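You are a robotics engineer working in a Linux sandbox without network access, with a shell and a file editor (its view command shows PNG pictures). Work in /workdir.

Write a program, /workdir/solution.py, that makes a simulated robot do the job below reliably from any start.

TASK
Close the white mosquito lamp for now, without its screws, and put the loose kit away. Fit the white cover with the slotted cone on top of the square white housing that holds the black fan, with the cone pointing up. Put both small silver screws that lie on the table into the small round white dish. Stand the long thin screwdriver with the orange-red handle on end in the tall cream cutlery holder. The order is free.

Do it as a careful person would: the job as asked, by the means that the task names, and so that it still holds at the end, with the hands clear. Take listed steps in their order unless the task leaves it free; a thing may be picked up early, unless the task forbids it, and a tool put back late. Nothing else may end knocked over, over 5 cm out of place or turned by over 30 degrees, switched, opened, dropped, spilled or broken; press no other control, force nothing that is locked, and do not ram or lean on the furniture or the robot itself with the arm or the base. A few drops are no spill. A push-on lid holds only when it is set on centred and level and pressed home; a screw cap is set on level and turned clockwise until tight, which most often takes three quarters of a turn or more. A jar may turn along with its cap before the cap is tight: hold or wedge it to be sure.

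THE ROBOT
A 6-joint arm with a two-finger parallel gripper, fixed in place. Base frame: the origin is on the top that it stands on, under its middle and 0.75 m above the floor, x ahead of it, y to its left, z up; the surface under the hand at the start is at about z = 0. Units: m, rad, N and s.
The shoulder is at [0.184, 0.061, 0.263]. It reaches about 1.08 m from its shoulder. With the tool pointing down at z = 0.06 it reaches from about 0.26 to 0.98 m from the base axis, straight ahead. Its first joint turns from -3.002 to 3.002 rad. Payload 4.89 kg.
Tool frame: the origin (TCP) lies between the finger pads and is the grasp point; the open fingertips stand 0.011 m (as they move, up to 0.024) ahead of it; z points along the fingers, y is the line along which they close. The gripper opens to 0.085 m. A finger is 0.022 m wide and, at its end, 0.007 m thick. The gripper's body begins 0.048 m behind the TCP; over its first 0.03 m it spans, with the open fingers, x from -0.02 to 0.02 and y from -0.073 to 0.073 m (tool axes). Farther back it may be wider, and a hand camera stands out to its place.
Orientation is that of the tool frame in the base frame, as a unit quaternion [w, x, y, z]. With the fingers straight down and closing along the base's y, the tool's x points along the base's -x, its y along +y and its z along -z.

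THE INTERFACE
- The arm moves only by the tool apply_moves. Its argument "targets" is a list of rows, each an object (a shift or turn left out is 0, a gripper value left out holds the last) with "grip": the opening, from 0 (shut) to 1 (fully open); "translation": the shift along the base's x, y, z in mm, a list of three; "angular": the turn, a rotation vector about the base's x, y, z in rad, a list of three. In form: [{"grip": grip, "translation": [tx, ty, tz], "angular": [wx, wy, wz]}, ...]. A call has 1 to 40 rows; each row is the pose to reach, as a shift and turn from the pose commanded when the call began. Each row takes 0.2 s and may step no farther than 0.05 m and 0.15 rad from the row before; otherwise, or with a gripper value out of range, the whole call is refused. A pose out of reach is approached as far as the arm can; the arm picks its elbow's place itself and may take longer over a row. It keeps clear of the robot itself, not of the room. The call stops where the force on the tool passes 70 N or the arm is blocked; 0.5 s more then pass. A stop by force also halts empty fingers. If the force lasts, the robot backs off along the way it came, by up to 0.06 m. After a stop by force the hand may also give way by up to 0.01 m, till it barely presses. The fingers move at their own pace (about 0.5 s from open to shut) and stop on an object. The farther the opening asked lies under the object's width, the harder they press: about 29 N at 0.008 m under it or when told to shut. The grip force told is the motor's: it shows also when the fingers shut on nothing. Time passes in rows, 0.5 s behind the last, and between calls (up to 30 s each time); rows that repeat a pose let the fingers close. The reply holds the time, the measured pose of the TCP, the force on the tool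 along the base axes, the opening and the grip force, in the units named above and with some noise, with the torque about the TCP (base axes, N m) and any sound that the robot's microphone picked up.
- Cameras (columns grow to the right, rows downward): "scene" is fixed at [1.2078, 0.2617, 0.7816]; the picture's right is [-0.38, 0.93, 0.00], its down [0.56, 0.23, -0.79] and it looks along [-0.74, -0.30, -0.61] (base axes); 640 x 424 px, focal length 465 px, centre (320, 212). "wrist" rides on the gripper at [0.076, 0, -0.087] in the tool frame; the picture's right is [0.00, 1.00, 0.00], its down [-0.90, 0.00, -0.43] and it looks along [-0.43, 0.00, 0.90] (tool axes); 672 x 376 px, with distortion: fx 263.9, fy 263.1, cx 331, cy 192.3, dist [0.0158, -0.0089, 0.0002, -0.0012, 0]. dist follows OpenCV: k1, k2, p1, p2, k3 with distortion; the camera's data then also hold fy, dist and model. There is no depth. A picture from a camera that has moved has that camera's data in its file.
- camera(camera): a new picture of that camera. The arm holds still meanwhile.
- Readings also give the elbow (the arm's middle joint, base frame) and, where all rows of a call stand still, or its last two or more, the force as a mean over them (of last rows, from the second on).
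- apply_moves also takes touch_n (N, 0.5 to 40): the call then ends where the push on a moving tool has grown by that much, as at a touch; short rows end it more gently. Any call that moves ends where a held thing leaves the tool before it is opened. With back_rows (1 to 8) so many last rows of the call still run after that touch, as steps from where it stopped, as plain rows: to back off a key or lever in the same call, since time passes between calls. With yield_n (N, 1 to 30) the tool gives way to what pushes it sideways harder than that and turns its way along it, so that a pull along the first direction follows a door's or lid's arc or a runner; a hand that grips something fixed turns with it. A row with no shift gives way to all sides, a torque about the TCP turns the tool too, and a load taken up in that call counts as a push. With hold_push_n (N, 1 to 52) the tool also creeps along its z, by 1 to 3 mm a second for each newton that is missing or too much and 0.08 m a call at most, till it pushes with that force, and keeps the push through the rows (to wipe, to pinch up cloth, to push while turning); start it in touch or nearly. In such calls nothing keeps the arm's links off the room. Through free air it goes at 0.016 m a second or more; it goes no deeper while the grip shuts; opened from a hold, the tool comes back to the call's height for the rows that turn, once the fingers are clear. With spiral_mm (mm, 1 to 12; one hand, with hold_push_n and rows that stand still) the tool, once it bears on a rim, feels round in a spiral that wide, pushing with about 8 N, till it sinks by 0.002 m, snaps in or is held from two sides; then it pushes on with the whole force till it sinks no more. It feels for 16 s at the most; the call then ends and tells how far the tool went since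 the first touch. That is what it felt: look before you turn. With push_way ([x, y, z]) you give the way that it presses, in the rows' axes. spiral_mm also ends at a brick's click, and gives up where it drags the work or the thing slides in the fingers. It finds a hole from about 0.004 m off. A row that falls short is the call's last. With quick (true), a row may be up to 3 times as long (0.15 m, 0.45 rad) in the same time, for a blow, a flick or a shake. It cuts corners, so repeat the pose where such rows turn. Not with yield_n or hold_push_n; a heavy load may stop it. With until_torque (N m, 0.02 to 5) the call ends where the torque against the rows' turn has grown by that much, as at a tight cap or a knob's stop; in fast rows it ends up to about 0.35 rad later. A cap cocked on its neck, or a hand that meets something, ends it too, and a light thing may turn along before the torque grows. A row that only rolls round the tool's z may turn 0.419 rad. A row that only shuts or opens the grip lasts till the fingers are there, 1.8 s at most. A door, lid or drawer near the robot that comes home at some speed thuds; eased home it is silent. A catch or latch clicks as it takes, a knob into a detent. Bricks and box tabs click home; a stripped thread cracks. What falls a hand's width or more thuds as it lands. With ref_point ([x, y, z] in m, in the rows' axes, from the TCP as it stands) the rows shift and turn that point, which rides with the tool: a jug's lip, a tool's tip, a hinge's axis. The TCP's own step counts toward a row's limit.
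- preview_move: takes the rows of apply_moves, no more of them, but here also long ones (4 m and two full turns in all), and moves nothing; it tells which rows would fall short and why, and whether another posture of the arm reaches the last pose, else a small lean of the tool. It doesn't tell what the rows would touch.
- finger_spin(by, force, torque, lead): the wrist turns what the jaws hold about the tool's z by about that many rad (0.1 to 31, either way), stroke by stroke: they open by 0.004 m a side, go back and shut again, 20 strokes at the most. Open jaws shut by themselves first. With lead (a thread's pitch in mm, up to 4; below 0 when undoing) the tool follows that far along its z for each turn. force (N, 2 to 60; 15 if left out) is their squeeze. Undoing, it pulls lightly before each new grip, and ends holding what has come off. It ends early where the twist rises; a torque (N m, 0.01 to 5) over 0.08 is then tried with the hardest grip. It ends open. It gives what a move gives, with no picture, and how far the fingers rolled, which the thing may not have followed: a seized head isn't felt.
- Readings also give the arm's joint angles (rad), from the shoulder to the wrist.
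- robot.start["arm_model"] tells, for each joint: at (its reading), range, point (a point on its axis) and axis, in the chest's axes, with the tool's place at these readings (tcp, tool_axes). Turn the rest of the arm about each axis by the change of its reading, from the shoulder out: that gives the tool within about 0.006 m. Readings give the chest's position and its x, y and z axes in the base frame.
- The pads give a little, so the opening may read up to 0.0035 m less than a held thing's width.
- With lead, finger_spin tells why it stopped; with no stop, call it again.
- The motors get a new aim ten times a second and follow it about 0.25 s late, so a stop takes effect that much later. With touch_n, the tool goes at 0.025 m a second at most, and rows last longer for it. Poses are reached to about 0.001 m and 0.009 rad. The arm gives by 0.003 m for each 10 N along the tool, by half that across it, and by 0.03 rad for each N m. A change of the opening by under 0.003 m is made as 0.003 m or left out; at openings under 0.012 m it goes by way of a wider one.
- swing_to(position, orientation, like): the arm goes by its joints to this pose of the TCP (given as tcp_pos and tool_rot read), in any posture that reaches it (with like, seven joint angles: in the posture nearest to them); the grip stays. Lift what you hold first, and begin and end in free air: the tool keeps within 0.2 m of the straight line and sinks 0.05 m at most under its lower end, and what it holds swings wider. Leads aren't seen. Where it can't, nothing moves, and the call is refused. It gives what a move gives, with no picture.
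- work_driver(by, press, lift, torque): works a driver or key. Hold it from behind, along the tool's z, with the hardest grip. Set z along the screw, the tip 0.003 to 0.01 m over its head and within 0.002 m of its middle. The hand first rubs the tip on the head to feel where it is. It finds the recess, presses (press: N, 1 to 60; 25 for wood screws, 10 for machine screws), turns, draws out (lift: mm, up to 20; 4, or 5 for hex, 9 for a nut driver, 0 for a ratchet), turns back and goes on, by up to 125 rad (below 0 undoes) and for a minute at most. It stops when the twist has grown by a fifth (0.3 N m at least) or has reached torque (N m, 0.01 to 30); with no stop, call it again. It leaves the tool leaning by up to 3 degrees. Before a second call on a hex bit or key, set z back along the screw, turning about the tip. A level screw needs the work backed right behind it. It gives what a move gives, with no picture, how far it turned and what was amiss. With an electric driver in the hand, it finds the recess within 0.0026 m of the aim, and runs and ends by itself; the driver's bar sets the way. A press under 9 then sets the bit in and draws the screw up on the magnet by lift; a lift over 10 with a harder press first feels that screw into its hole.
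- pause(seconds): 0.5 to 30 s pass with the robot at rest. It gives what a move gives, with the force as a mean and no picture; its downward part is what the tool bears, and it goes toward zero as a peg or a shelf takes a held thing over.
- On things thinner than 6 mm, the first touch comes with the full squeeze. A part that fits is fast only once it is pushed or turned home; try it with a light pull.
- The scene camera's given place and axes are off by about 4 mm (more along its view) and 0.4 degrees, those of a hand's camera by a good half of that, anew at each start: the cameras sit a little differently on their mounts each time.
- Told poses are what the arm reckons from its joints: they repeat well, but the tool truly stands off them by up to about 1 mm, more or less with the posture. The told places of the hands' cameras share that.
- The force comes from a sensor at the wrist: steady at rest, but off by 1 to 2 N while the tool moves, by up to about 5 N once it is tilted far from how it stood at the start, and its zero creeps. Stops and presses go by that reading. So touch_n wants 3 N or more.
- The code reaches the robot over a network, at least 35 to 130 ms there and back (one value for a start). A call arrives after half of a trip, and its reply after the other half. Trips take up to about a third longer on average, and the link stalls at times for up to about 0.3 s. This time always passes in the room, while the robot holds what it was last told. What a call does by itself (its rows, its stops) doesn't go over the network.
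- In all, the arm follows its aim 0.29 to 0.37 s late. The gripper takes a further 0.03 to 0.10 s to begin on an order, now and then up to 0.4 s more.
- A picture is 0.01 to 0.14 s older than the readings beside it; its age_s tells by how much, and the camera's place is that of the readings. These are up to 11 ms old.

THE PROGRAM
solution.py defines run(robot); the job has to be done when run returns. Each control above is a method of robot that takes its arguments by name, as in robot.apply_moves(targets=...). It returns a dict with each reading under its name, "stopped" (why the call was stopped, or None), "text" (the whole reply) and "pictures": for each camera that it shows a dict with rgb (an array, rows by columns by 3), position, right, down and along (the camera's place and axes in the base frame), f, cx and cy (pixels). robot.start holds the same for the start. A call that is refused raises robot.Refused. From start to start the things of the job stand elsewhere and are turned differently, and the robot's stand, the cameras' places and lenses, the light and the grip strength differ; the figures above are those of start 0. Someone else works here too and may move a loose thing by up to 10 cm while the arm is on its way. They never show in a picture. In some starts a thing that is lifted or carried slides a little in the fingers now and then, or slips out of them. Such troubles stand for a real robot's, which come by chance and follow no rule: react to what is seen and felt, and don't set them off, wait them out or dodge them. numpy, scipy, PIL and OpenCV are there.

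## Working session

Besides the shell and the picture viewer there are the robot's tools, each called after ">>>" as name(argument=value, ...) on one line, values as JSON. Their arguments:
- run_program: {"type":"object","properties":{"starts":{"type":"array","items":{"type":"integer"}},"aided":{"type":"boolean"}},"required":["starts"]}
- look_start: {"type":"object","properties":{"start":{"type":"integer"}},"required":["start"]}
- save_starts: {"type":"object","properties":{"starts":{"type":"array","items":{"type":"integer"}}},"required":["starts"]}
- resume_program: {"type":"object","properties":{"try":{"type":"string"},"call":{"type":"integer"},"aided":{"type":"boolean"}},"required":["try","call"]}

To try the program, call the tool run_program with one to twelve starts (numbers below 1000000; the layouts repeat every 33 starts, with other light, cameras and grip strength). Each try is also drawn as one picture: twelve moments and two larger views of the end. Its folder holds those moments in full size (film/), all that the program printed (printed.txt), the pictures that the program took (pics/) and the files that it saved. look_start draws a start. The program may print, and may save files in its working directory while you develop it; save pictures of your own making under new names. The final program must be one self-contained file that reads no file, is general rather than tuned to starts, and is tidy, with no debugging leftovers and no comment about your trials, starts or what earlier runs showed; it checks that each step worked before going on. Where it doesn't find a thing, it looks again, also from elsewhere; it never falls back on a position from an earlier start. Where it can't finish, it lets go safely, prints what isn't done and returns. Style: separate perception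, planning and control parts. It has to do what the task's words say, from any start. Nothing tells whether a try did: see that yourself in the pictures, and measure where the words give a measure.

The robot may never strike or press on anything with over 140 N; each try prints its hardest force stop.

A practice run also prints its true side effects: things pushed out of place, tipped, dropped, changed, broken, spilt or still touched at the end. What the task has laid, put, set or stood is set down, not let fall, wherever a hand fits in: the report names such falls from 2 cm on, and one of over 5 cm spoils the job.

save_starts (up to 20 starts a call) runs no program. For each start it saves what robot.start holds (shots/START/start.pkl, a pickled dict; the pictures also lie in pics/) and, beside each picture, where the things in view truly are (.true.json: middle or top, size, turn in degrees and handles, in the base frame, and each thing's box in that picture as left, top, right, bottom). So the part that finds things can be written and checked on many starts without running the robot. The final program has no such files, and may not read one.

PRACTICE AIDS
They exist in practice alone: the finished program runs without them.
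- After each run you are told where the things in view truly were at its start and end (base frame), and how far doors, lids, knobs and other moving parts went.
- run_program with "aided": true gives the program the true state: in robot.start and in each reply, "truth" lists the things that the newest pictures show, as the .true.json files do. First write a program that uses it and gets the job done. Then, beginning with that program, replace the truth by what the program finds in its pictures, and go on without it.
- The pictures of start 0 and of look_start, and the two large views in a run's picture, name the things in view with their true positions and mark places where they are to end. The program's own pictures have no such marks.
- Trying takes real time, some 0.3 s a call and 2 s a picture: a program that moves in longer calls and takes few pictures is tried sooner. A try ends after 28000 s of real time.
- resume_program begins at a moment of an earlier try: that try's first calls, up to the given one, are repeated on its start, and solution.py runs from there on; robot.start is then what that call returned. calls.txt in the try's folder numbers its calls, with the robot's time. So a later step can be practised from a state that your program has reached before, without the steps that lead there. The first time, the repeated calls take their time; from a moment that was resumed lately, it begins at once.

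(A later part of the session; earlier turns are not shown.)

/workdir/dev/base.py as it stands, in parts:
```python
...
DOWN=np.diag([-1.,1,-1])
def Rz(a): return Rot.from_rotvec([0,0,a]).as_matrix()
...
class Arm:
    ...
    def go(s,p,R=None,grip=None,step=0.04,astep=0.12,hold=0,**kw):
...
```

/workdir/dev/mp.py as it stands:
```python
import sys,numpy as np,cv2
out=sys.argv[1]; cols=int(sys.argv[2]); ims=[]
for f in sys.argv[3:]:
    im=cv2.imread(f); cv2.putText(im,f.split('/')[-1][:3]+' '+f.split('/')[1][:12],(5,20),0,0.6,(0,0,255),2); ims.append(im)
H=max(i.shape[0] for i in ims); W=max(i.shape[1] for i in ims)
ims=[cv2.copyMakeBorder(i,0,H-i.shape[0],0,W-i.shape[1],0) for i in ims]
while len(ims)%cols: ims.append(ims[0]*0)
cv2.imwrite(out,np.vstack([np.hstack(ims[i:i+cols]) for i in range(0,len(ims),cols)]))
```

View /workdir/dev/m1.png

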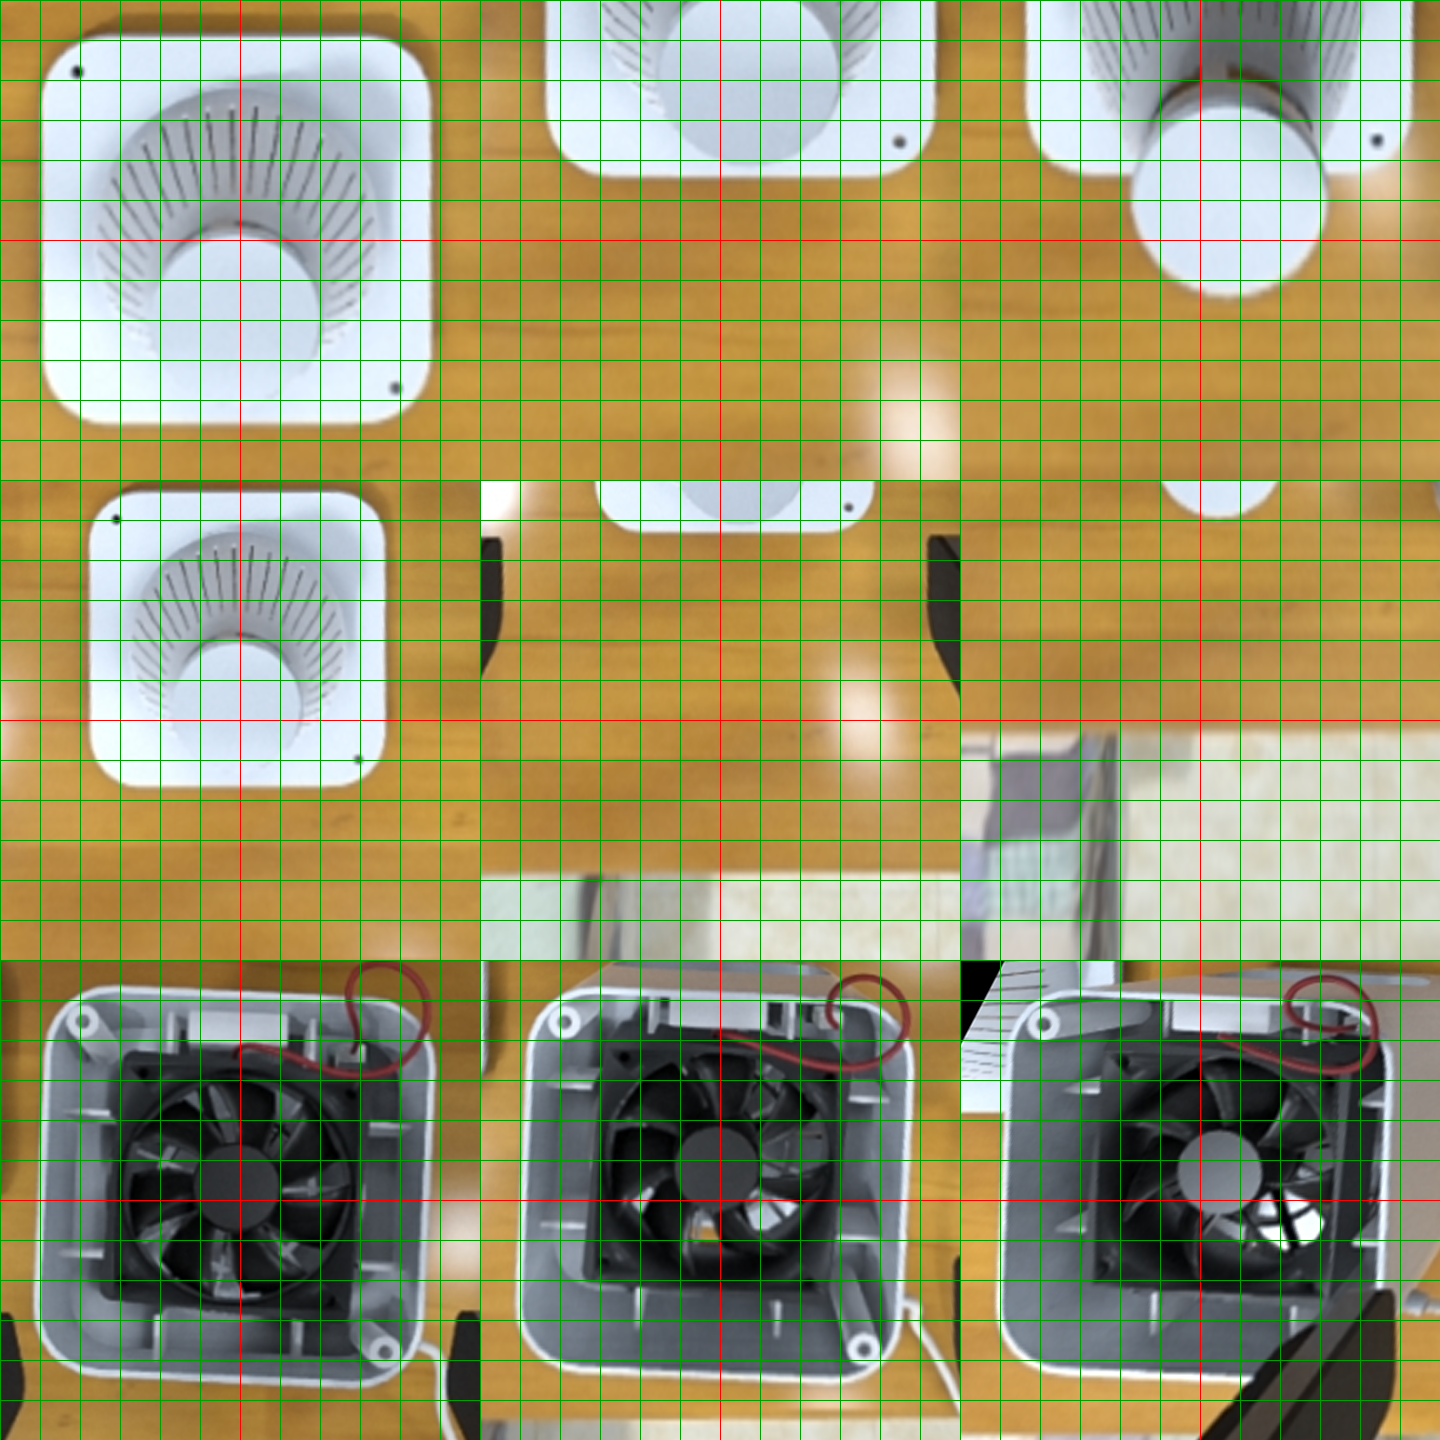

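```bash
cd /workdir && cat dev/base.py > solution.py; cat >> solution.py <<'E'
def run(robot):
    a=Arm(robot); T={}
    def shot(c='wrist'):
        o=robot.camera(camera=c)
        tr=o['truth']; tr=tr['things'] if isinstance(tr,dict) else tr
        for t in tr: T[t['name']]=t
        for t in tr:
            if t['name'] in('slotted cone cover','mosquito lamp housing'): print('   ',t['name'],t['centre'],t['yaw'],t['tilt'])
        return o
    a.go([0.6,-0.36,0.30],DOWN); shot()
    # fingertip length by opening
    for g in (1,0.6,0.38,0.2,0.0):
        a.go([0.54,-0.48,0.035],DOWN,grip=g,hold=3); a.go([0.54,-0.48,0.0],step=0.002,touch_n=3); o=robot.pause(seconds=0.5); print(g,o['tcp_pos'],o['force'],o['width']); a.go([0.54,-0.48,0.035]); shot()
    a.go([0.54,-0.48,0.15],grip=0.65)
    a.go([0.62,-0.38,0.15]); shot()
    c=T['slotted cone cover']['centre']; a.go([c[0],c[1],0.10]); shot()
    t=T['slotted cone cover']; c=t['centre']; R=Rz(np.radians(t['yaw']-90))@DOWN
    a.go([c[0],c[1],0.10],R); a.go([c[0],c[1],0.071],step=0.003,touch_n=4); shot()
    a.go(a.p,grip=0.2,hold=4); shot()
    a.go([c[0],c[1],0.20],step=0.02); shot(); shot('scene')
    o=robot.pause(seconds=1); print(o['text'])
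    h=T['mosquito lamp housing']; R=Rz(np.radians(h['yaw']-90))@DOWN; h=h['centre']
    a.go([h[0],h[1],0.19],R); shot()
    a.go([h[0],h[1],0.16],R); shot()
    o=a.go([h[0],h[1],0.14],step=0.001,touch_n=4); print(o['text']); shot()
    o=robot.pause(seconds=1); print(o['text'])
    o=a.go(a.p-[0,0,0.008],step=0.001,touch_n=10); print(o['text']); shot()
    a.go(a.p,grip=0.7,hold=3); a.go(a.p+[0,0,0.06]); shot(); shot('scene')
E
```

```text
(no output)
```

>>> run_program(starts=[0], aided=true)

```text
start 0: the program ran to its end; ended at 65 s after 54 calls; force stops 0; side effects: none; picture: runs/004_start0/film.png
truly, at the start (base frame, m): slotted cone cover middle [0.63, -0.36, 0.027], turned 90.0 degrees; mosquito lamp housing middle [0.612, -0.218, 0.04], turned 87.0 degrees; small dish middle [0.64, 0.3, 0.011], turned 90.0 degrees; red screwdriver middle [0.641, 0.146, 0.006], turned 94.0 degrees; cutlery holder middle [0.543, 0.05, 0.11], turned 81.0 degrees; warm button middle [0.382, -0.386, 0.186], slid to -0.0 (shut 0.0, open 0.002); cook button middle [0.402, -0.364, 0.186], slid to -0.0 (shut 0.0, open 0.002); rice cooker lid middle [0.3, -0.279, 0.173], turned to 0.1 degrees (shut 0.0, open 88.0); rice cooker middle [0.3, -0.275, 0.079], turned 97.0 degrees; rice cooker handle middle [0.284, -0.155, 0.13], turned to -0.0 degrees (shut 0.0, open 98.0)
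truly, at the end (base frame, m): slotted cone cover middle [0.612, -0.218, 0.102], turned 86.0 degrees; mosquito lamp housing middle [0.612, -0.218, 0.04], turned 87.0 degrees; long screw middle [0.58, -0.108, 0.002], turned 90.0 degrees; small dish middle [0.64, 0.3, 0.011], turned 90.0 degrees; long screw middle [0.65, -0.108, 0.002], turned 90.0 degrees; red screwdriver middle [0.641, 0.146, 0.006], turned 94.0 degrees; cutlery holder middle [0.543, 0.05, 0.11], turned 81.0 degrees; fan lead middle [0.572, -0.189, 0.077]; fan rotor middle [0.611, -0.218, 0.066], turned to 5.0 degrees (shut 0.0, open 360.0); black screwdriver middle [0.625, -0.046, 0.011], turned -64.0 degrees; rice cooker lid middle [0.3, -0.279, 0.173], turned to 0.1 degrees (shut 0.0, open 88.0); clear drip tray middle [0.543, 0.049, 0.013], turned 81.0 degrees; rice cooker handle middle [0.284, -0.155, 0.13], turned to -0.0 degrees (shut 0.0, open 98.0); rice cooker middle [0.3, -0.275, 0.079], turned 97.0 degrees; marker cap middle [0.463, 0.076, 0.008], turned -39.0 degrees; hot air brush middle [0.443, 0.12, 0.024], turned 92.0 degrees
truly, parts that move: warm button slides from 0 (shut) to 2 (open) mm: -0 at the start, -0 to -0 on the way, -0 at the end; cook button slides from 0 (shut) to 2 (open) mm: -0 at the start, -0 to -0 on the way, -0 at the end; rice cooker lid turns from 0 (shut) to 88 (open) degrees: 0.1 at the start, 0.1 to 0.1 on the way, 0.1 at the end; rice cooker handle turns from 0 (shut) to 98 (open) degrees: -0 at the start, -0 to -0 on the way, -0 at the end; fan rotor turns from 0 (shut) to 360 (open) degrees: 5 at the start, 5 to 5 on the way, 5 at the end
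 58.0
tcp_pos: [0.6125, -0.2186, 0.1461]
tool_rot: [0.001, 0.027, 1.0, 0.0]
force: [0.0, -0.7, 0.7]
ft_torque: [0.06, -0.05, 0.02]
width: 0.0328
grasp_force: 29.3
joint angles: [-0.604, 0.447, 0.0, 1.843, 2.292, 1.569, -0.55]
elbow: [0.2151, -0.0991, 0.646]
joints allow a turn about the tool's z of: [3.491, -2.443]
chest position: [0.0, -0.0001, 0.2629]
chest axes: [[1.0, 0.0, 0.0], [0.0, 1.0, 0.0], [0.0, 0.0, 1.0]]
heard: snap
stopped in row 17: the force on the tool changed by as much as was asked; the commanded pose now lies on the row's line, as far along as the tool got
    slotted cone cover [0.612, -0.218, 0.101] 87.0 0
    mosquito lamp housing [0.612, -0.218, 0.04] 87.0 0
time: 59.8
tcp_pos: [0.6126, -0.2186, 0.1462]
tool_rot: [0.001, 0.027, 1.0, 0.0]
force: [-0.2, -0.3, 0.7]
mean force: [0.02, -0.47, 0.42]
ft_torque: [0.04, -0.01, 0.02]
width: 0.0328
grasp_force: 29.0
joint angles: [-0.604, 0.447, 0.0, 1.843, 2.292, 1.569, -0.55]
elbow: [0.2151, -0.0991, 0.646]
chest position: [0.0, -0.0001, 0.2629]
chest axes: [[1.0, 0.0, 0.0], [0.0, 1.0, 0.0], [0.0, 0.0, 1.0]]
go [ 0.6125 -0.2186  0.1381] -> [0.6126, -0.2186, 0.1461] [0.001, 0.027, 1.0, 0.0] F [0.1, -0.2, 1.2] w 0.0328 29.1 stopped in row 7: the force on the tool changed by as much as was asked; the commanded pose now lies on the row's line, as far along as the tool got []
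time: 61.7
tcp_pos: [0.6126, -0.2186, 0.1461]
tool_rot: [0.001, 0.027, 1.0, 0.0]
force: [0.1, -0.2, 1.2]
ft_torque: [0.05, 0.04, 0.03]
width: 0.0328
grasp_force: 29.1
joint angles: [-0.604, 0.447, 0.0, 1.843, 2.292, 1.569, -0.55]
elbow: [0.2151, -0.0991, 0.646]
joints allow a turn about the tool's z of: [3.491, -2.443]
chest position: [0.0, -0.0001, 0.2629]
chest axes: [[1.0, 0.0, 0.0], [0.0, 1.0, 0.0], [0.0, 0.0, 1.0]]
stopped in row 7: the force on the tool changed by as much as was asked; the commanded pose now lies on the row's line, as far along as the tool got
    slotted cone cover [0.612, -0.218, 0.101] 87.0 0
    mosquito lamp housing [0.612, -0.218, 0.04] 87.0 0
go [ 0.6126 -0.2186  0.1461] -> [0.6126, -0.2186, 0.1461] [0.001, 0.027, 1.0, 0.0] F [0.3, -0.2, 0.6] w 0.0596 0.0 None []
go [ 0.6126 -0.2186  0.2061] -> [0.6123, -0.2183, 0.2062] [0.001, 0.027, 1.0, 0.0] F [-0.4, 0.0, 0.4] w 0.0596 0.2 None []
    slotted cone cover [0.612, -0.218, 0.102] 86.0 1
    mosquito lamp housing [0.612, -0.218, 0.04] 87.0 0
    slotted cone cover [0.612, -0.218, 0.102] 86.0 1
    mosquito lamp housing [0.612, -0.218, 0.04] 87.0 0
```

```bash
cd /workdir && grep -v -E "^(joint|elbow|chest|time|tool_rot|ft_t)" runs/004_start0/printed.txt | cut -c1-200 | head -90; ls runs/004_start0/pics | grep png | tr '\n' ' '; F=($(ls runs/004_start0/pics/*.png)); python3 dev/mp.py dev/m1.png 3 ${F[@]:10:12}
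```

```text
go [ 0.6  -0.36  0.3 ] -> [0.6003, -0.3607, 0.2998] [-0.001, 0.0, 1.0, 0.0] F [-0.1, 0.0, 0.4] w 0.0851 0.0 None []
    slotted cone cover [0.63, -0.36, 0.027] 90.0 0
    mosquito lamp housing [0.612, -0.218, 0.04] 87.0 0
go [ 0.54  -0.48   0.035] -> [0.5397, -0.4801, 0.0349] [0.0, 0.0, 1.0, 0.0] F [-0.1, 0.1, 0.2] w 0.0851 0.1 None []
go [ 0.54 -0.48  0.  ] -> [0.5398, -0.4805, 0.0108] [0.0, 0.0, 1.0, 0.0] F [-0.2, 0.0, 1.3] w 0.0851 0.1 stopped in row 15: the force on the tool changed by as much as was asked; the commanded pose no
1 [0.5398, -0.4805, 0.0108] [-0.3, 0.2, 1.1] 0.0851
go [ 0.54  -0.48   0.035] -> [0.5403, -0.4793, 0.0347] [0.0, 0.0, 1.0, 0.0] F [0.1, 0.7, -0.3] w 0.0851 0.2 None []
    slotted cone cover [0.63, -0.36, 0.027] 90.0 0
    mosquito lamp housing [0.612, -0.218, 0.04] 87.0 0
go [ 0.54  -0.48   0.035] -> [0.5404, -0.4794, 0.0347] [0.0, 0.0, 1.0, 0.0] F [0.1, 0.0, 0.1] w 0.0513 0.0 None []
go [ 0.54 -0.48  0.  ] -> [0.5403, -0.4797, 0.0207] [0.0, 0.0, 1.0, 0.0] F [0.2, 0.2, 0.9] w 0.0513 0.3 stopped in row 10: the force on the tool changed by as much as was asked; the commanded pose now
0.6 [0.5403, -0.4797, 0.0207] [0.0, 0.2, 0.2] 0.0513
go [ 0.54  -0.48   0.035] -> [0.5395, -0.4802, 0.035] [0.0, 0.0, 1.0, 0.0] F [-0.2, -0.4, 0.1] w 0.0513 0.0 None []
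    slotted cone cover [0.63, -0.36, 0.027] 90.0 0
    mosquito lamp housing [0.612, -0.218, 0.04] 87.0 0
go [ 0.54  -0.48   0.035] -> [0.5405, -0.4798, 0.0348] [0.0, 0.0, 1.0, 0.0] F [-0.1, -0.3, 0.0] w 0.0319 0.1 None []
go [ 0.54 -0.48  0.  ] -> [0.5404, -0.48, 0.0234] [0.0, 0.0, 1.0, 0.0] F [-0.4, -0.2, 1.0] w 0.0319 0.2 stopped in row 8: the force on the tool changed by as much as was asked; the commanded pose now 
0.38 [0.5404, -0.48, 0.0234] [0.1, 0.2, 0.9] 0.0319
go [ 0.54  -0.48   0.035] -> [0.5391, -0.4802, 0.0345] [0.0, 0.0, 1.0, 0.0] F [0.1, 0.1, -0.2] w 0.0319 0.0 None []
    slotted cone cover [0.63, -0.36, 0.027] 90.0 0
    mosquito lamp housing [0.612, -0.218, 0.04] 87.0 0
go [ 0.54  -0.48   0.035] -> [0.5392, -0.4802, 0.0345] [0.0, 0.0, 1.0, 0.0] F [-0.3, 0.1, -0.3] w 0.0172 0.0 None []
go [ 0.54 -0.48  0.  ] -> [0.5392, -0.4804, 0.0241] [0.0, 0.0, 1.0, 0.0] F [0.5, -0.1, 1.1] w 0.0172 0.1 stopped in row 8: the force on the tool changed by as much as was asked; the commanded pose now
0.2 [0.5392, -0.4805, 0.0241] [0.4, 0.1, 0.6] 0.0172
go [ 0.54  -0.48   0.035] -> [0.5398, -0.4793, 0.0349] [0.0, 0.0, 1.0, 0.0] F [0.1, -0.1, -0.1] w 0.0172 0.0 None []
    slotted cone cover [0.63, -0.36, 0.027] 90.0 0
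    mosquito lamp housing [0.612, -0.218, 0.04] 87.0 0
go [ 0.54  -0.48   0.035] -> [0.5398, -0.4793, 0.0349] [0.0, 0.0, 1.0, 0.0] F [0.3, 0.1, -0.4] w 0.0 22.2 None []
go [ 0.54 -0.48  0.  ] -> [0.5398, -0.4792, 0.0239] [0.0, 0.0, 1.0, 0.0] F [-0.3, 0.0, 0.8] w 0.0 21.7 stopped in row 8: the force on the tool changed by as much as was asked; the commanded pose now l
0.0 [0.5398, -0.4793, 0.0239] [0.0, -0.4, 0.7] 0.0
go [ 0.54  -0.48   0.035] -> [0.5402, -0.4802, 0.0353] [0.0, 0.0, 1.0, 0.0] F [-0.5, -0.3, -0.2] w 0.0 21.6 None []
    slotted cone cover [0.63, -0.36, 0.027] 90.0 0
    mosquito lamp housing [0.612, -0.218, 0.04] 87.0 0
go [ 0.54 -0.48  0.15] -> [0.5399, -0.4802, 0.1495] [0.0, 0.0, 1.0, 0.0] F [-0.2, 0.0, -0.4] w 0.0552 0.1 None []
go [ 0.62 -0.38  0.15] -> [0.6204, -0.3799, 0.15] [-0.001, 0.0, 1.0, -0.001] F [0.3, 0.2, 0.5] w 0.0552 0.1 None []
    slotted cone cover [0.63, -0.36, 0.027] 90.0 0
    mosquito lamp housing [0.612, -0.218, 0.04] 87.0 0
go [ 0.63 -0.36  0.1 ] -> [0.6306, -0.3598, 0.1002] [-0.001, -0.001, 1.0, 0.0] F [0.2, -0.1, 0.9] w 0.0552 0.1 None []
    slotted cone cover [0.563, -0.351, 0.027] 87.0 0
    mosquito lamp housing [0.612, -0.218, 0.04] 87.0 0
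go [ 0.563 -0.351  0.1  ] -> [0.5632, -0.3515, 0.1001] [0.003, 0.028, 1.0, 0.0] F [0.7, 0.0, 0.5] w 0.0552 0.1 None []
go [ 0.563 -0.351  0.071] -> [0.5637, -0.3514, 0.0711] [0.001, 0.027, 1.0, 0.0] F [0.0, -0.5, 0.2] w 0.0552 0.0 None []
    slotted cone cover [0.563, -0.351, 0.027] 87.0 0
    mosquito lamp housing [0.612, -0.218, 0.04] 87.0 0
go [ 0.563 -0.351  0.071] -> [0.5635, -0.3516, 0.0721] [0.001, 0.027, 1.0, 0.0] F [-0.4, 0.1, 2.2] w 0.0299 29.2 None []
    slotted cone cover [0.563, -0.351, 0.027] 87.0 0
    mosquito lamp housing [0.612, -0.218, 0.04] 87.0 0
go [ 0.563 -0.351  0.2  ] -> [0.5629, -0.3511, 0.2] [0.001, 0.027, 1.0, 0.0] F [0.3, 0.0, 0.0] w 0.0299 29.0 None []
    slotted cone cover [0.562, -0.351, 0.155] 87.0 0
    mosquito lamp housing [0.612, -0.218, 0.04] 87.0 0
    slotted cone cover [0.562, -0.351, 0.155] 87.0 0
    mosquito lamp housing [0.612, -0.218, 0.04] 87.0 0
tcp_pos: [0.5629, -0.3511, 0.1998]
force: [0.4, -0.2, -0.4]
mean force: [0.3, 0.14, -0.24]
width: 0.0299
grasp_force: 29.1
go [ 0.612 -0.218  0.19 ] -> [0.6127, -0.2178, 0.19] [0.001, 0.027, 1.0, 0.0] F [-0.2, 0.1, 0.5] w 0.0299 28.8 None []
    slotted cone cover [0.612, -0.218, 0.145] 87.0 0
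    mosquito lamp housing [0.612, -0.218, 0.04] 87.0 0
go [ 0.612 -0.218  0.16 ] -> [0.6122, -0.2181, 0.1599] [0.001, 0.027, 1.0, 0.0] F [-0.4, 0.3, 0.3] w 0.0323 28.9 None []
    slotted cone cover [0.611, -0.218, 0.115] 87.0 0
    mosquito lamp housing [0.612, -0.218, 0.04] 87.0 0
go [ 0.612 -0.218  0.14 ] -> [0.6125, -0.2186, 0.1461] [0.001, 0.027, 1.0, 0.0] F [0.0, -0.7, 0.7] w 0.0328 29.3 stopped in row 17: the force on the tool changed by as much as was asked; the commanded
tcp_pos: [0.6125, -0.2186, 0.1461]
force: [0.0, -0.7, 0.7]
width: 0.0328
grasp_force: 29.3
heard: snap
stopped in row 17: the force on the tool changed by as much as was asked; the commanded pose now lies on the row's line, as far along as the tool got
    slotted cone cover [0.612, -0.218, 0.101] 87.0 0
    mosquito lamp housing [0.612, -0.218, 0.04] 87.0 0
tcp_pos: [0.6126, -0.2186, 0.1462]
force: [-0.2, -0.3, 0.7]
mean force: [0.02, -0.47, 0.42]
width: 0.0328
grasp_force: 29.0
go [ 0.6125 -0.2186  0.1381] -> [0.6126, -0.2186, 0.1461] [0.001, 0.027, 1.0, 0.0] F [0.1, -0.2, 1.2] w 0.0328 29.1 stopped in row 7: the force on the tool changed by as much as was asked; the command
tcp_pos: [0.6126, -0.2186, 0.1461]
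force: [0.1, -0.2, 1.2]
width: 0.0328
grasp_force: 29.1
stopped in row 7: the force on the tool changed by as much as was asked; the commanded pose now lies on the row's line, as far along as the tool got
    slotted cone cover [0.612, -0.218, 0.101] 87.0 0
    mosquito lamp housing [0.612, -0.218, 0.04] 87.0 0
go [ 0.6126 -0.2186  0.1461] -> [0.6126, -0.2186, 0.1461] [0.001, 0.027, 1.0, 0.0] F [0.3, -0.2, 0.6] w 0.0596 0.0 None []
go [ 0.6126 -0.2186  0.2061] -> [0.6123, -0.2183, 0.2062] [0.001, 0.027, 1.0, 0.0] F [-0.4, 0.0, 0.4] w 0.0596 0.2 None []
    slotted cone cover [0.612, -0.218, 0.102] 86.0 1
    mosquito lamp housing [0.612, -0.218, 0.04] 87.0 0
    slotted cone cover [0.612, -0.218, 0.102] 86.0 1
000_scene.png 000_wrist.png 002_wrist.png 009_wrist.png 015_wrist.png 021_wrist.png 027_wrist.png 033_wrist.png 037_wrist.png 039_wrist.png 043_wrist.png 045_wrist.png 047_wrist.png 048_scene.png 051_wrist.png 053_wrist.png 056_wrist.png 059_wrist.png 063_wrist.png 064_scene.png 
```

View /workdir/dev/m1.png

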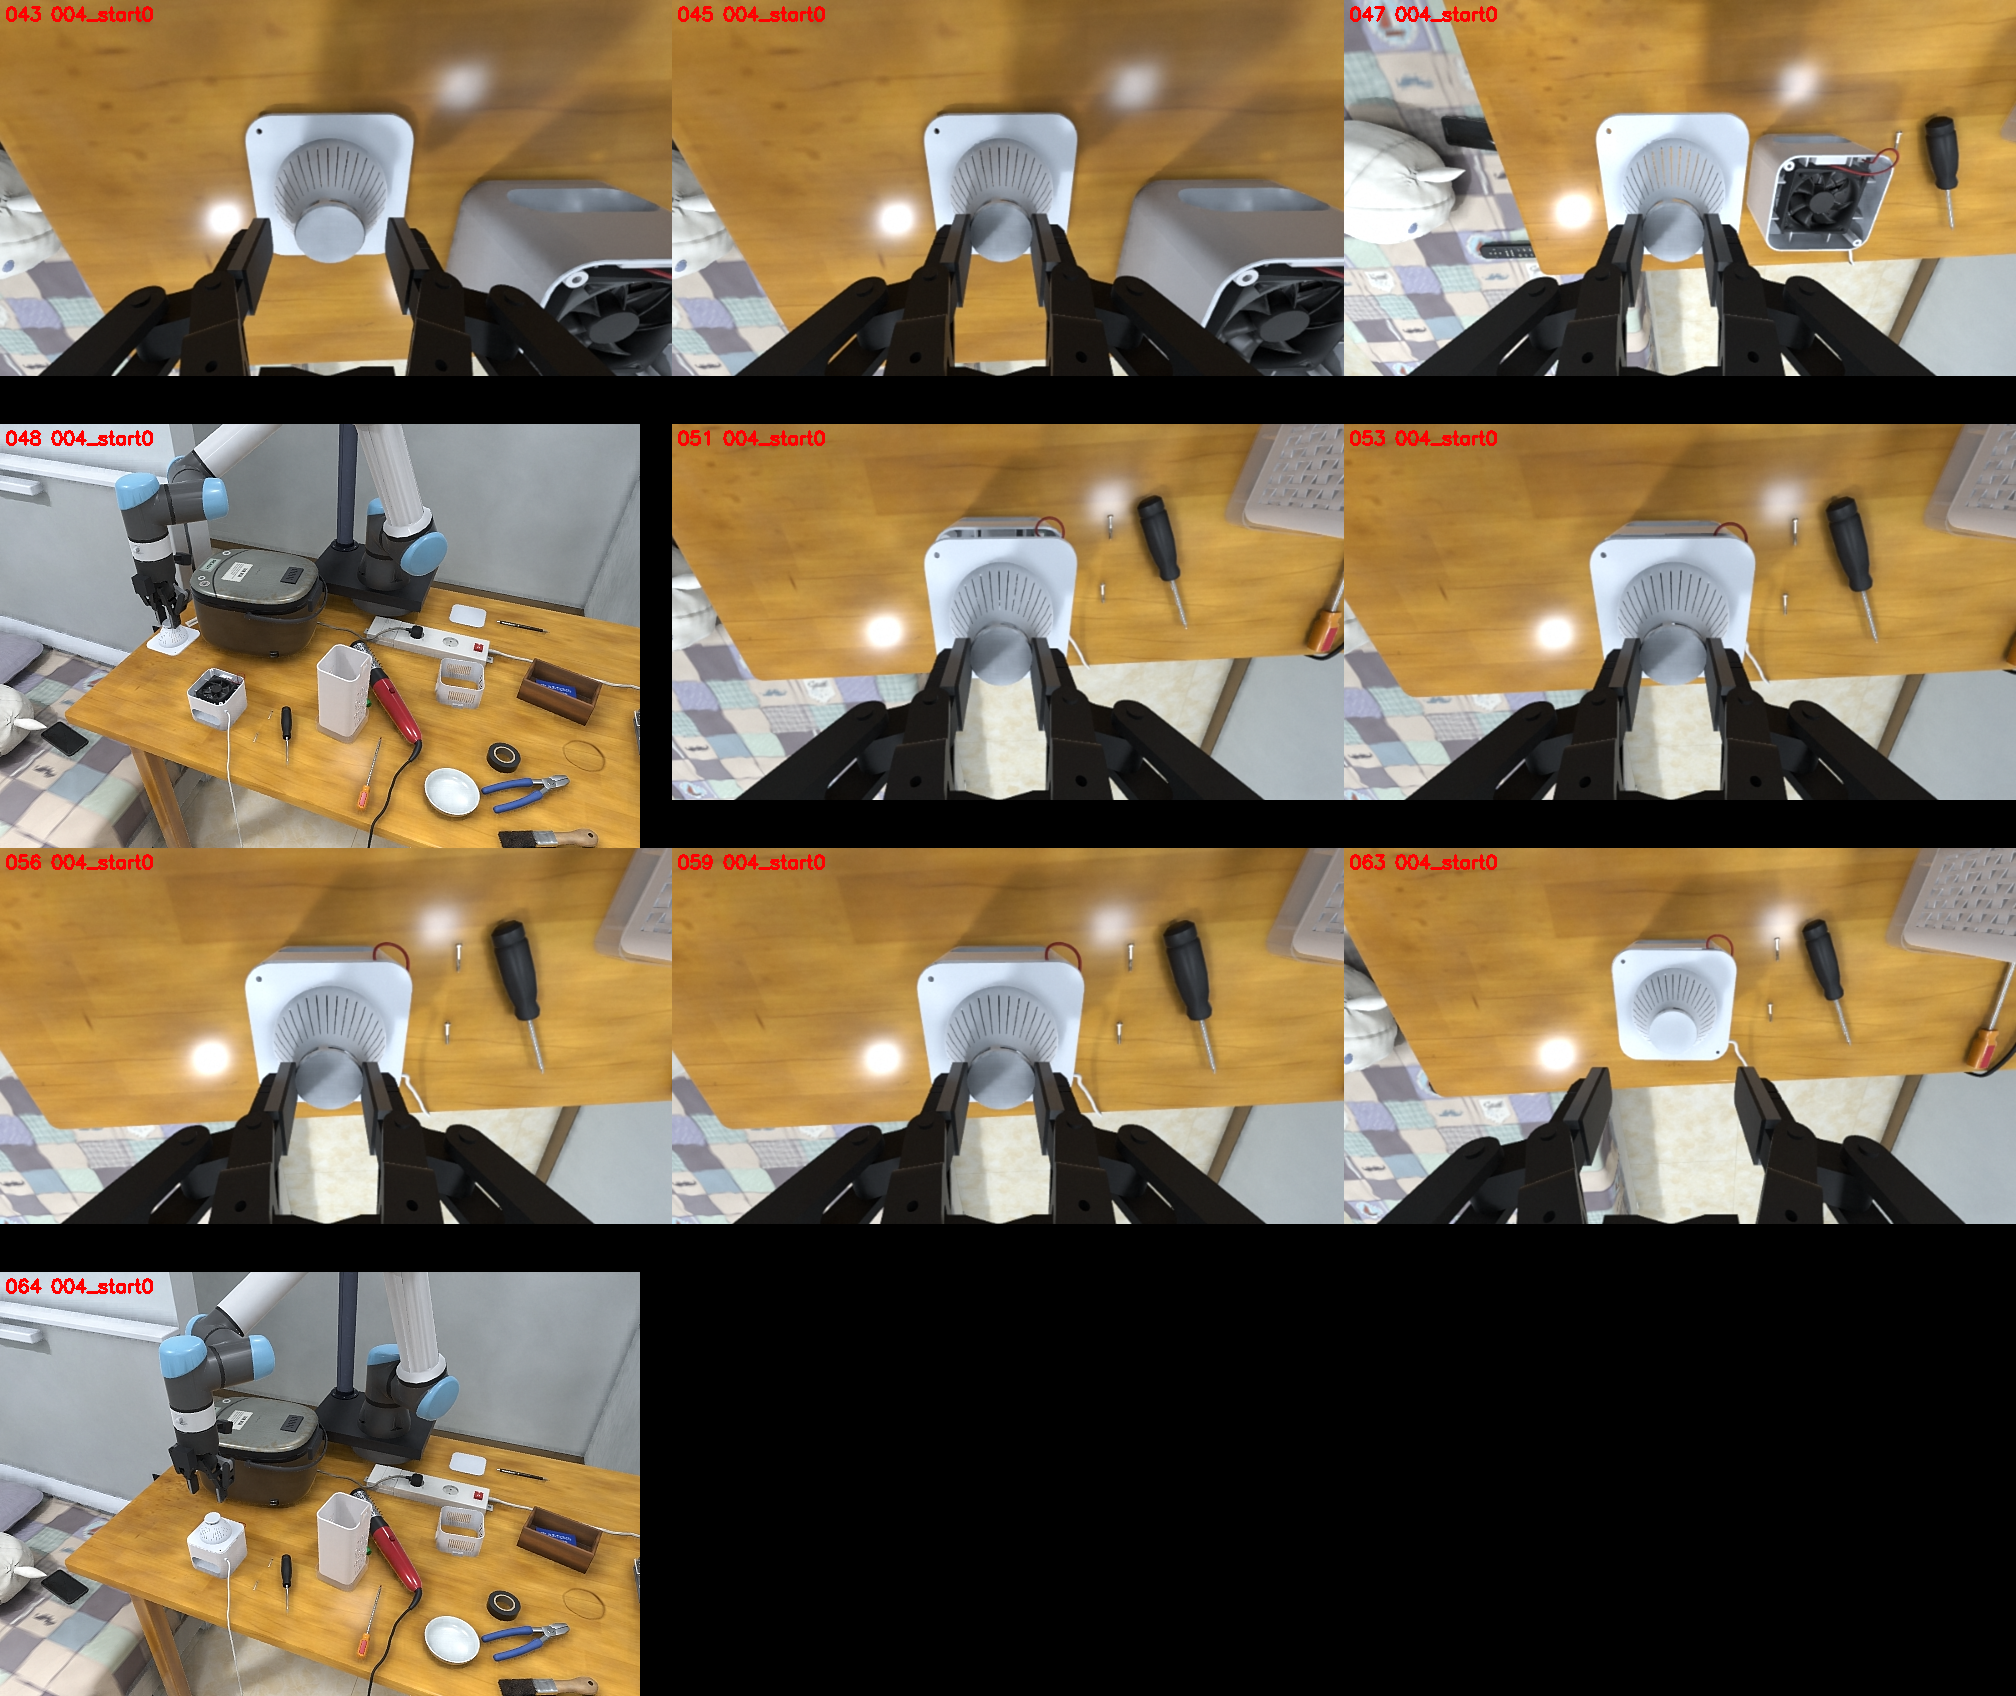

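```bash
cd /workdir && cat > dev/z1.py <<'E'
import cv2,numpy as np
P='runs/004_start0/pics/'
def crop(n,x,y,w,h,k): return cv2.resize(cv2.imread(P+n+'.png')[y:y+h,x:x+w],None,fx=k,fy=k,interpolation=cv2.INTER_CUBIC)
a=crop('051_wrist',230,80,200,100,4);b=crop('053_wrist',230,80,200,100,4)
c=crop('059_wrist',230,80,200,100,4);d=crop('063_wrist',230,70,200,100,4)
cv2.imwrite('dev/m1.png',np.hstack([np.vstack([a,b]),np.vstack([c,d])]))
E
python3 dev/z1.py; ls runs/004_start0/film; grep -l "fan lead" shots/*/pics/*.true.json | head -3; python3 - <<'E'
import json,glob
names={}
for f in glob.glob('/workdir/shots/*/pics/*.true.json'):
    for t in json.load(open(f))['things']:
        names.setdefault(t['name'],t)
for n,t in names.items(): print({k:v for k,v in t.items() if k in('name','centre','size','yaw','foot_top_z')})
E
```

```text
00_0s.png
01_5s.png
02_11s.png
03_22s.png
04_28s.png
05_34s.png
06_39s.png
07_45s.png
08_50s.png
09_64s.png
10_65s.png
11_65s.png
shots/13/pics/000_scene.true.json
shots/13/pics/000_wrist.true.json
shots/15/pics/000_scene.true.json
{'name': 'slotted cone cover', 'centre': [0.56, -0.426, 0.027], 'size': [0.097, 0.097, 0.055], 'yaw': 38.0, 'foot_top_z': [0.0, 0.055]}
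{'name': 'mosquito lamp housing', 'centre': [0.612, -0.219, 0.04], 'size': [0.097, 0.097, 0.08], 'yaw': 87.0, 'foot_top_z': [0.0, 0.08]}
{'name': 'small dish', 'centre': [0.64, 0.3, 0.011], 'size': [0.1, 0.098, 0.023], 'yaw': 90.0, 'foot_top_z': [0.0, 0.023]}
{'name': 'red screwdriver', 'centre': [0.641, 0.146, 0.006], 'size': [0.018, 0.016, 0.185], 'yaw': 94.0, 'foot_top_z': [-0.006, 0.018]}
{'name': 'cutlery holder', 'centre': [0.543, 0.05, 0.11], 'size': [0.089, 0.092, 0.184], 'yaw': 81.0, 'foot_top_z': [0.018, 0.202]}
{'name': 'warm button', 'centre': [0.382, -0.386, 0.186]}
{'name': 'cook button', 'centre': [0.402, -0.364, 0.186]}
{'name': 'stop button', 'centre': [0.242, -0.398, 0.186]}
{'name': 'rice cooker lid', 'centre': [0.3, -0.279, 0.173]}
{'name': 'lid release button', 'centre': [0.319, -0.437, 0.139]}
{'name': 'rice cooker handle', 'centre': [0.284, -0.155, 0.13]}
{'name': 'rice cooker', 'centre': [0.3, -0.275, 0.079], 'size': [0.325, 0.254, 0.157], 'yaw': 97.0, 'foot_top_z': [0.0, 0.157]}
{'name': 'fan lead', 'centre': [0.573, -0.19, 0.078]}
{'name': 'fan rotor', 'centre': [0.611, -0.218, 0.066]}
{'name': 'lamp fan', 'centre': [0.611, -0.218, 0.065], 'size': [0.065, 0.065, 0.018], 'yaw': 84.0, 'foot_top_z': [0.056, 0.074]}
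{'name': 'hot air brush switch', 'centre': [0.45, 0.183, 0.048]}
{'name': 'long screw', 'centre': [0.58, -0.109, 0.002], 'size': [0.006, 0.006, 0.024], 'yaw': 90.0, 'foot_top_z': [-0.002, 0.007]}
{'name': 'black screwdriver', 'centre': [0.625, -0.047, 0.011], 'size': [0.024, 0.024, 0.154], 'yaw': -64.0, 'foot_top_z': [-0.004, 0.026]}
{'name': 'clear drip tray', 'centre': [0.543, 0.049, 0.013], 'size': [0.094, 0.098, 0.026], 'yaw': 81.0, 'foot_top_z': [0.0, 0.026]}
{'name': 'hot air brush', 'centre': [0.443, 0.12, 0.024], 'size': [0.055, 0.059, 0.355], 'yaw': 92.0, 'foot_top_z': [-0.014, 0.062]}
{'name': 'marker cap', 'centre': [0.463, 0.076, 0.008], 'size': [0.017, 0.017, 0.033], 'yaw': -39.0, 'foot_top_z': [-0.003, 0.019]}
{'name': 'green marker', 'centre': [0.433, 0.04, 0.008], 'size': [0.017, 0.017, 0.104], 'yaw': -39.0, 'foot_top_z': [-0.003, 0.019]}
{'name': 'vented catch box', 'centre': [0.35, 0.27, 0.031], 'size': [0.102, 0.102, 0.061], 'yaw': 98.0, 'foot_top_z': [0.0, 0.061]}
{'name': 'insulating tape', 'centre': [0.515, 0.385, 0.01], 'size': [0.062, 0.062, 0.019], 'yaw': 90.0, 'foot_top_z': [0.0, 0.019]}
{'name': 'pliers', 'centre': [0.581, 0.44, 0.008], 'size': [0.173, 0.04, 0.016], 'yaw': 127.0, 'foot_top_z': [-0.002, 0.017]}
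{'name': 'top third parts cabinet drawer', 'centre': [0.489, 0.711, 0.171]}
{'name': 'top second parts cabinet drawer', 'centre': [0.412, 0.711, 0.171]}
{'name': 'wooden box', 'centre': [0.288, 0.485, 0.03], 'size': [0.15, 0.095, 0.06], 'yaw': 76.0, 'foot_top_z': [0.0, 0.06]}
{'name': 'aa battery', 'centre': [0.478, 0.713, 0.16], 'size': [0.05, 0.014, 0.015], 'yaw': 93.0, 'foot_top_z': [0.151, 0.169]}
{'name': 'nut', 'centre': [0.572, 0.692, 0.157], 'size': [0.019, 0.016, 0.008], 'yaw': 73.0, 'foot_top_z': [0.153, 0.161]}
```

View /workdir/dev/m1.png

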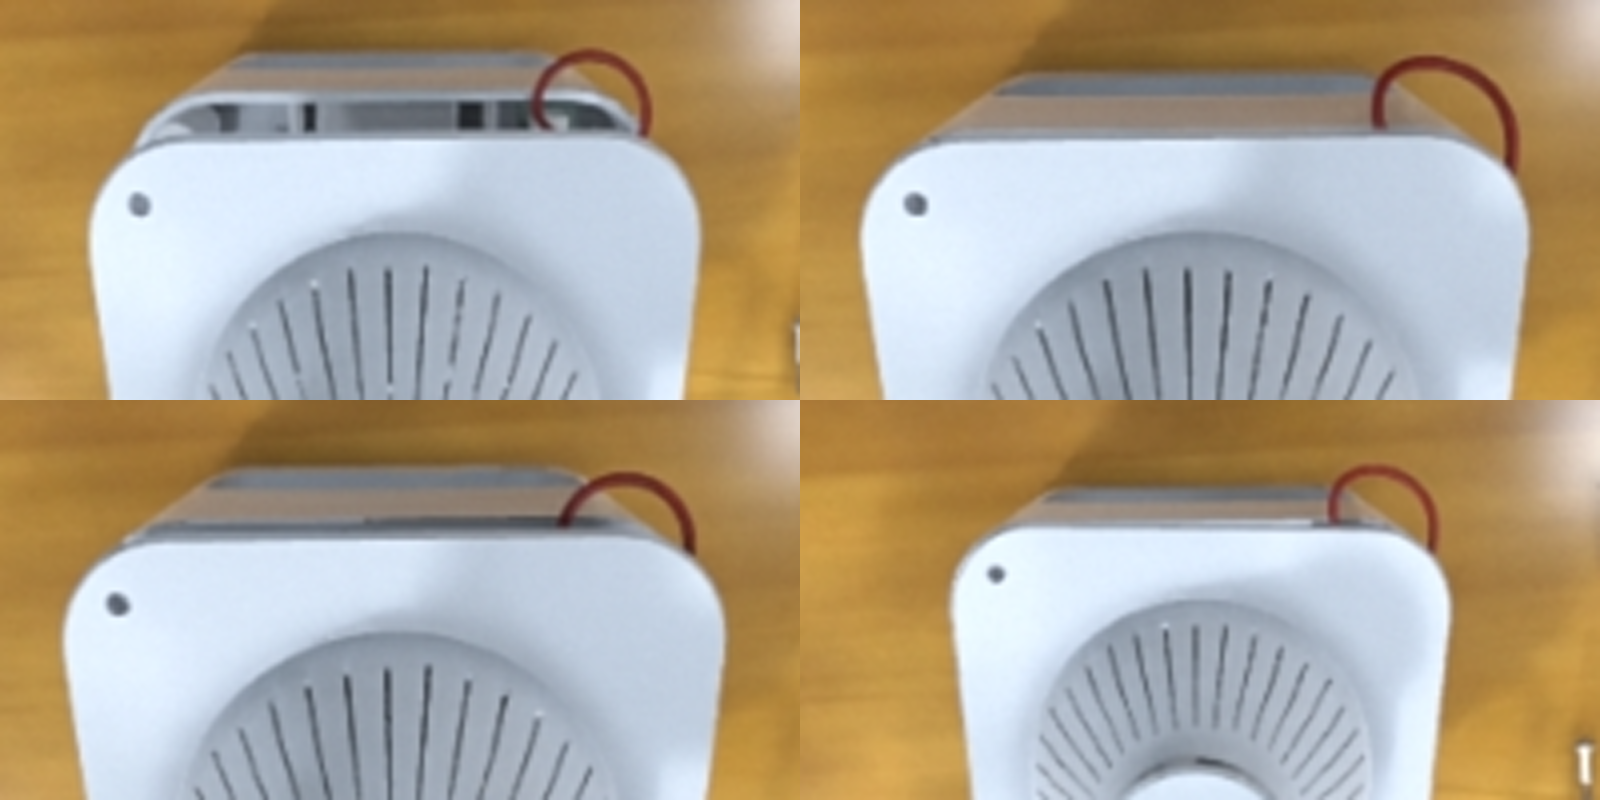

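View /workdir/runs/004_start0/film.png

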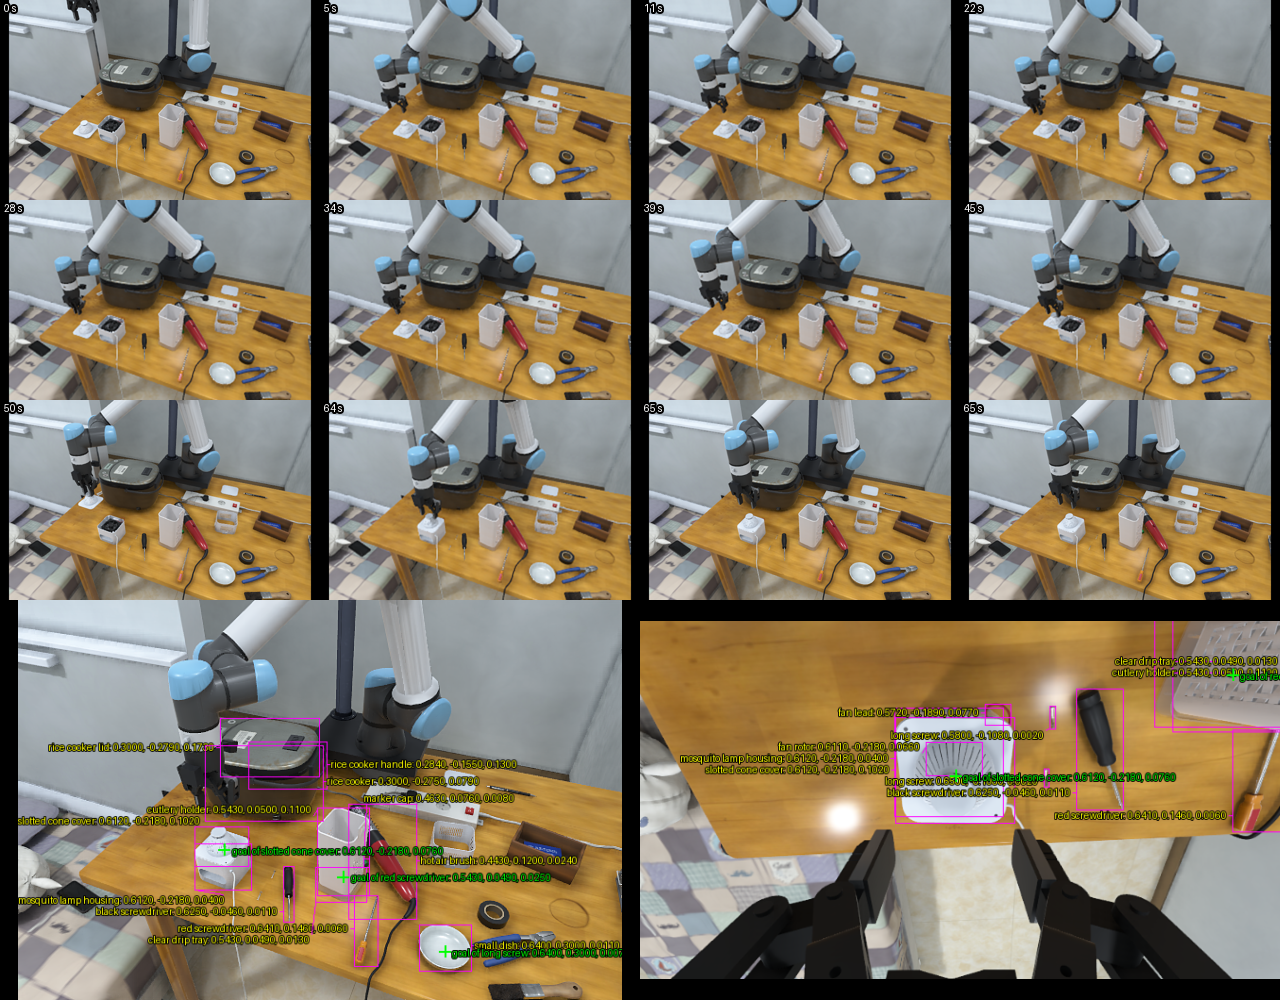

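```bash
cd /workdir && tail -16 runs/004_start0/calls.txt; cat dev/base.py > solution.py; cat >> solution.py <<'E'
def run(robot):
    a=Arm(robot); T={}
    def shot(c='wrist'):
        o=robot.camera(camera=c)
        tr=o['truth']; tr=tr['things'] if isinstance(tr,dict) else tr
        for t in tr: T[t['name']]=t
        for t in tr:
            if t['name'] in('slotted cone cover','mosquito lamp housing','fan lead'): print('   ',{k:v for k,v in t.items() if k not in('box','size')})
        return o
    shot()
    for i in range(5):
        o=a.go(a.p+[0,0,0.001],hold=3); print([l for l in o['text'].split('\n') if 'heard' in l or 'mean' in l]); shot()
    for i in range(10):
        o=a.go(a.p-[0,0,0.001],hold=3); print([l for l in o['text'].split('\n') if 'heard' in l or 'mean' in l]);
        if i>3: shot()
    for i in range(10):
        o=a.go(a.p+[0,0,0.001],hold=3); print([l for l in o['text'].split('\n') if 'heard' in l or 'mean' in l]);
    shot()
    o=a.go(a.p+[0,0,0.03],hold=3); print([l for l in o['text'].split('\n') if 'heard' in l or 'mean' in l]); shot()
E
```

```text
39 49.3 s camera
40 49.5 s camera
41 51.1 s pause
42 52.7 s apply_moves
43 52.9 s camera
44 53.8 s apply_moves
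45 54.0 s camera
46 58.0 s apply_moves
47 58.1 s camera
48 59.8 s pause
49 61.7 s apply_moves
50 61.9 s camera
51 63.6 s apply_moves
52 64.8 s apply_moves
53 64.9 s camera
54 65.1 s camera
```

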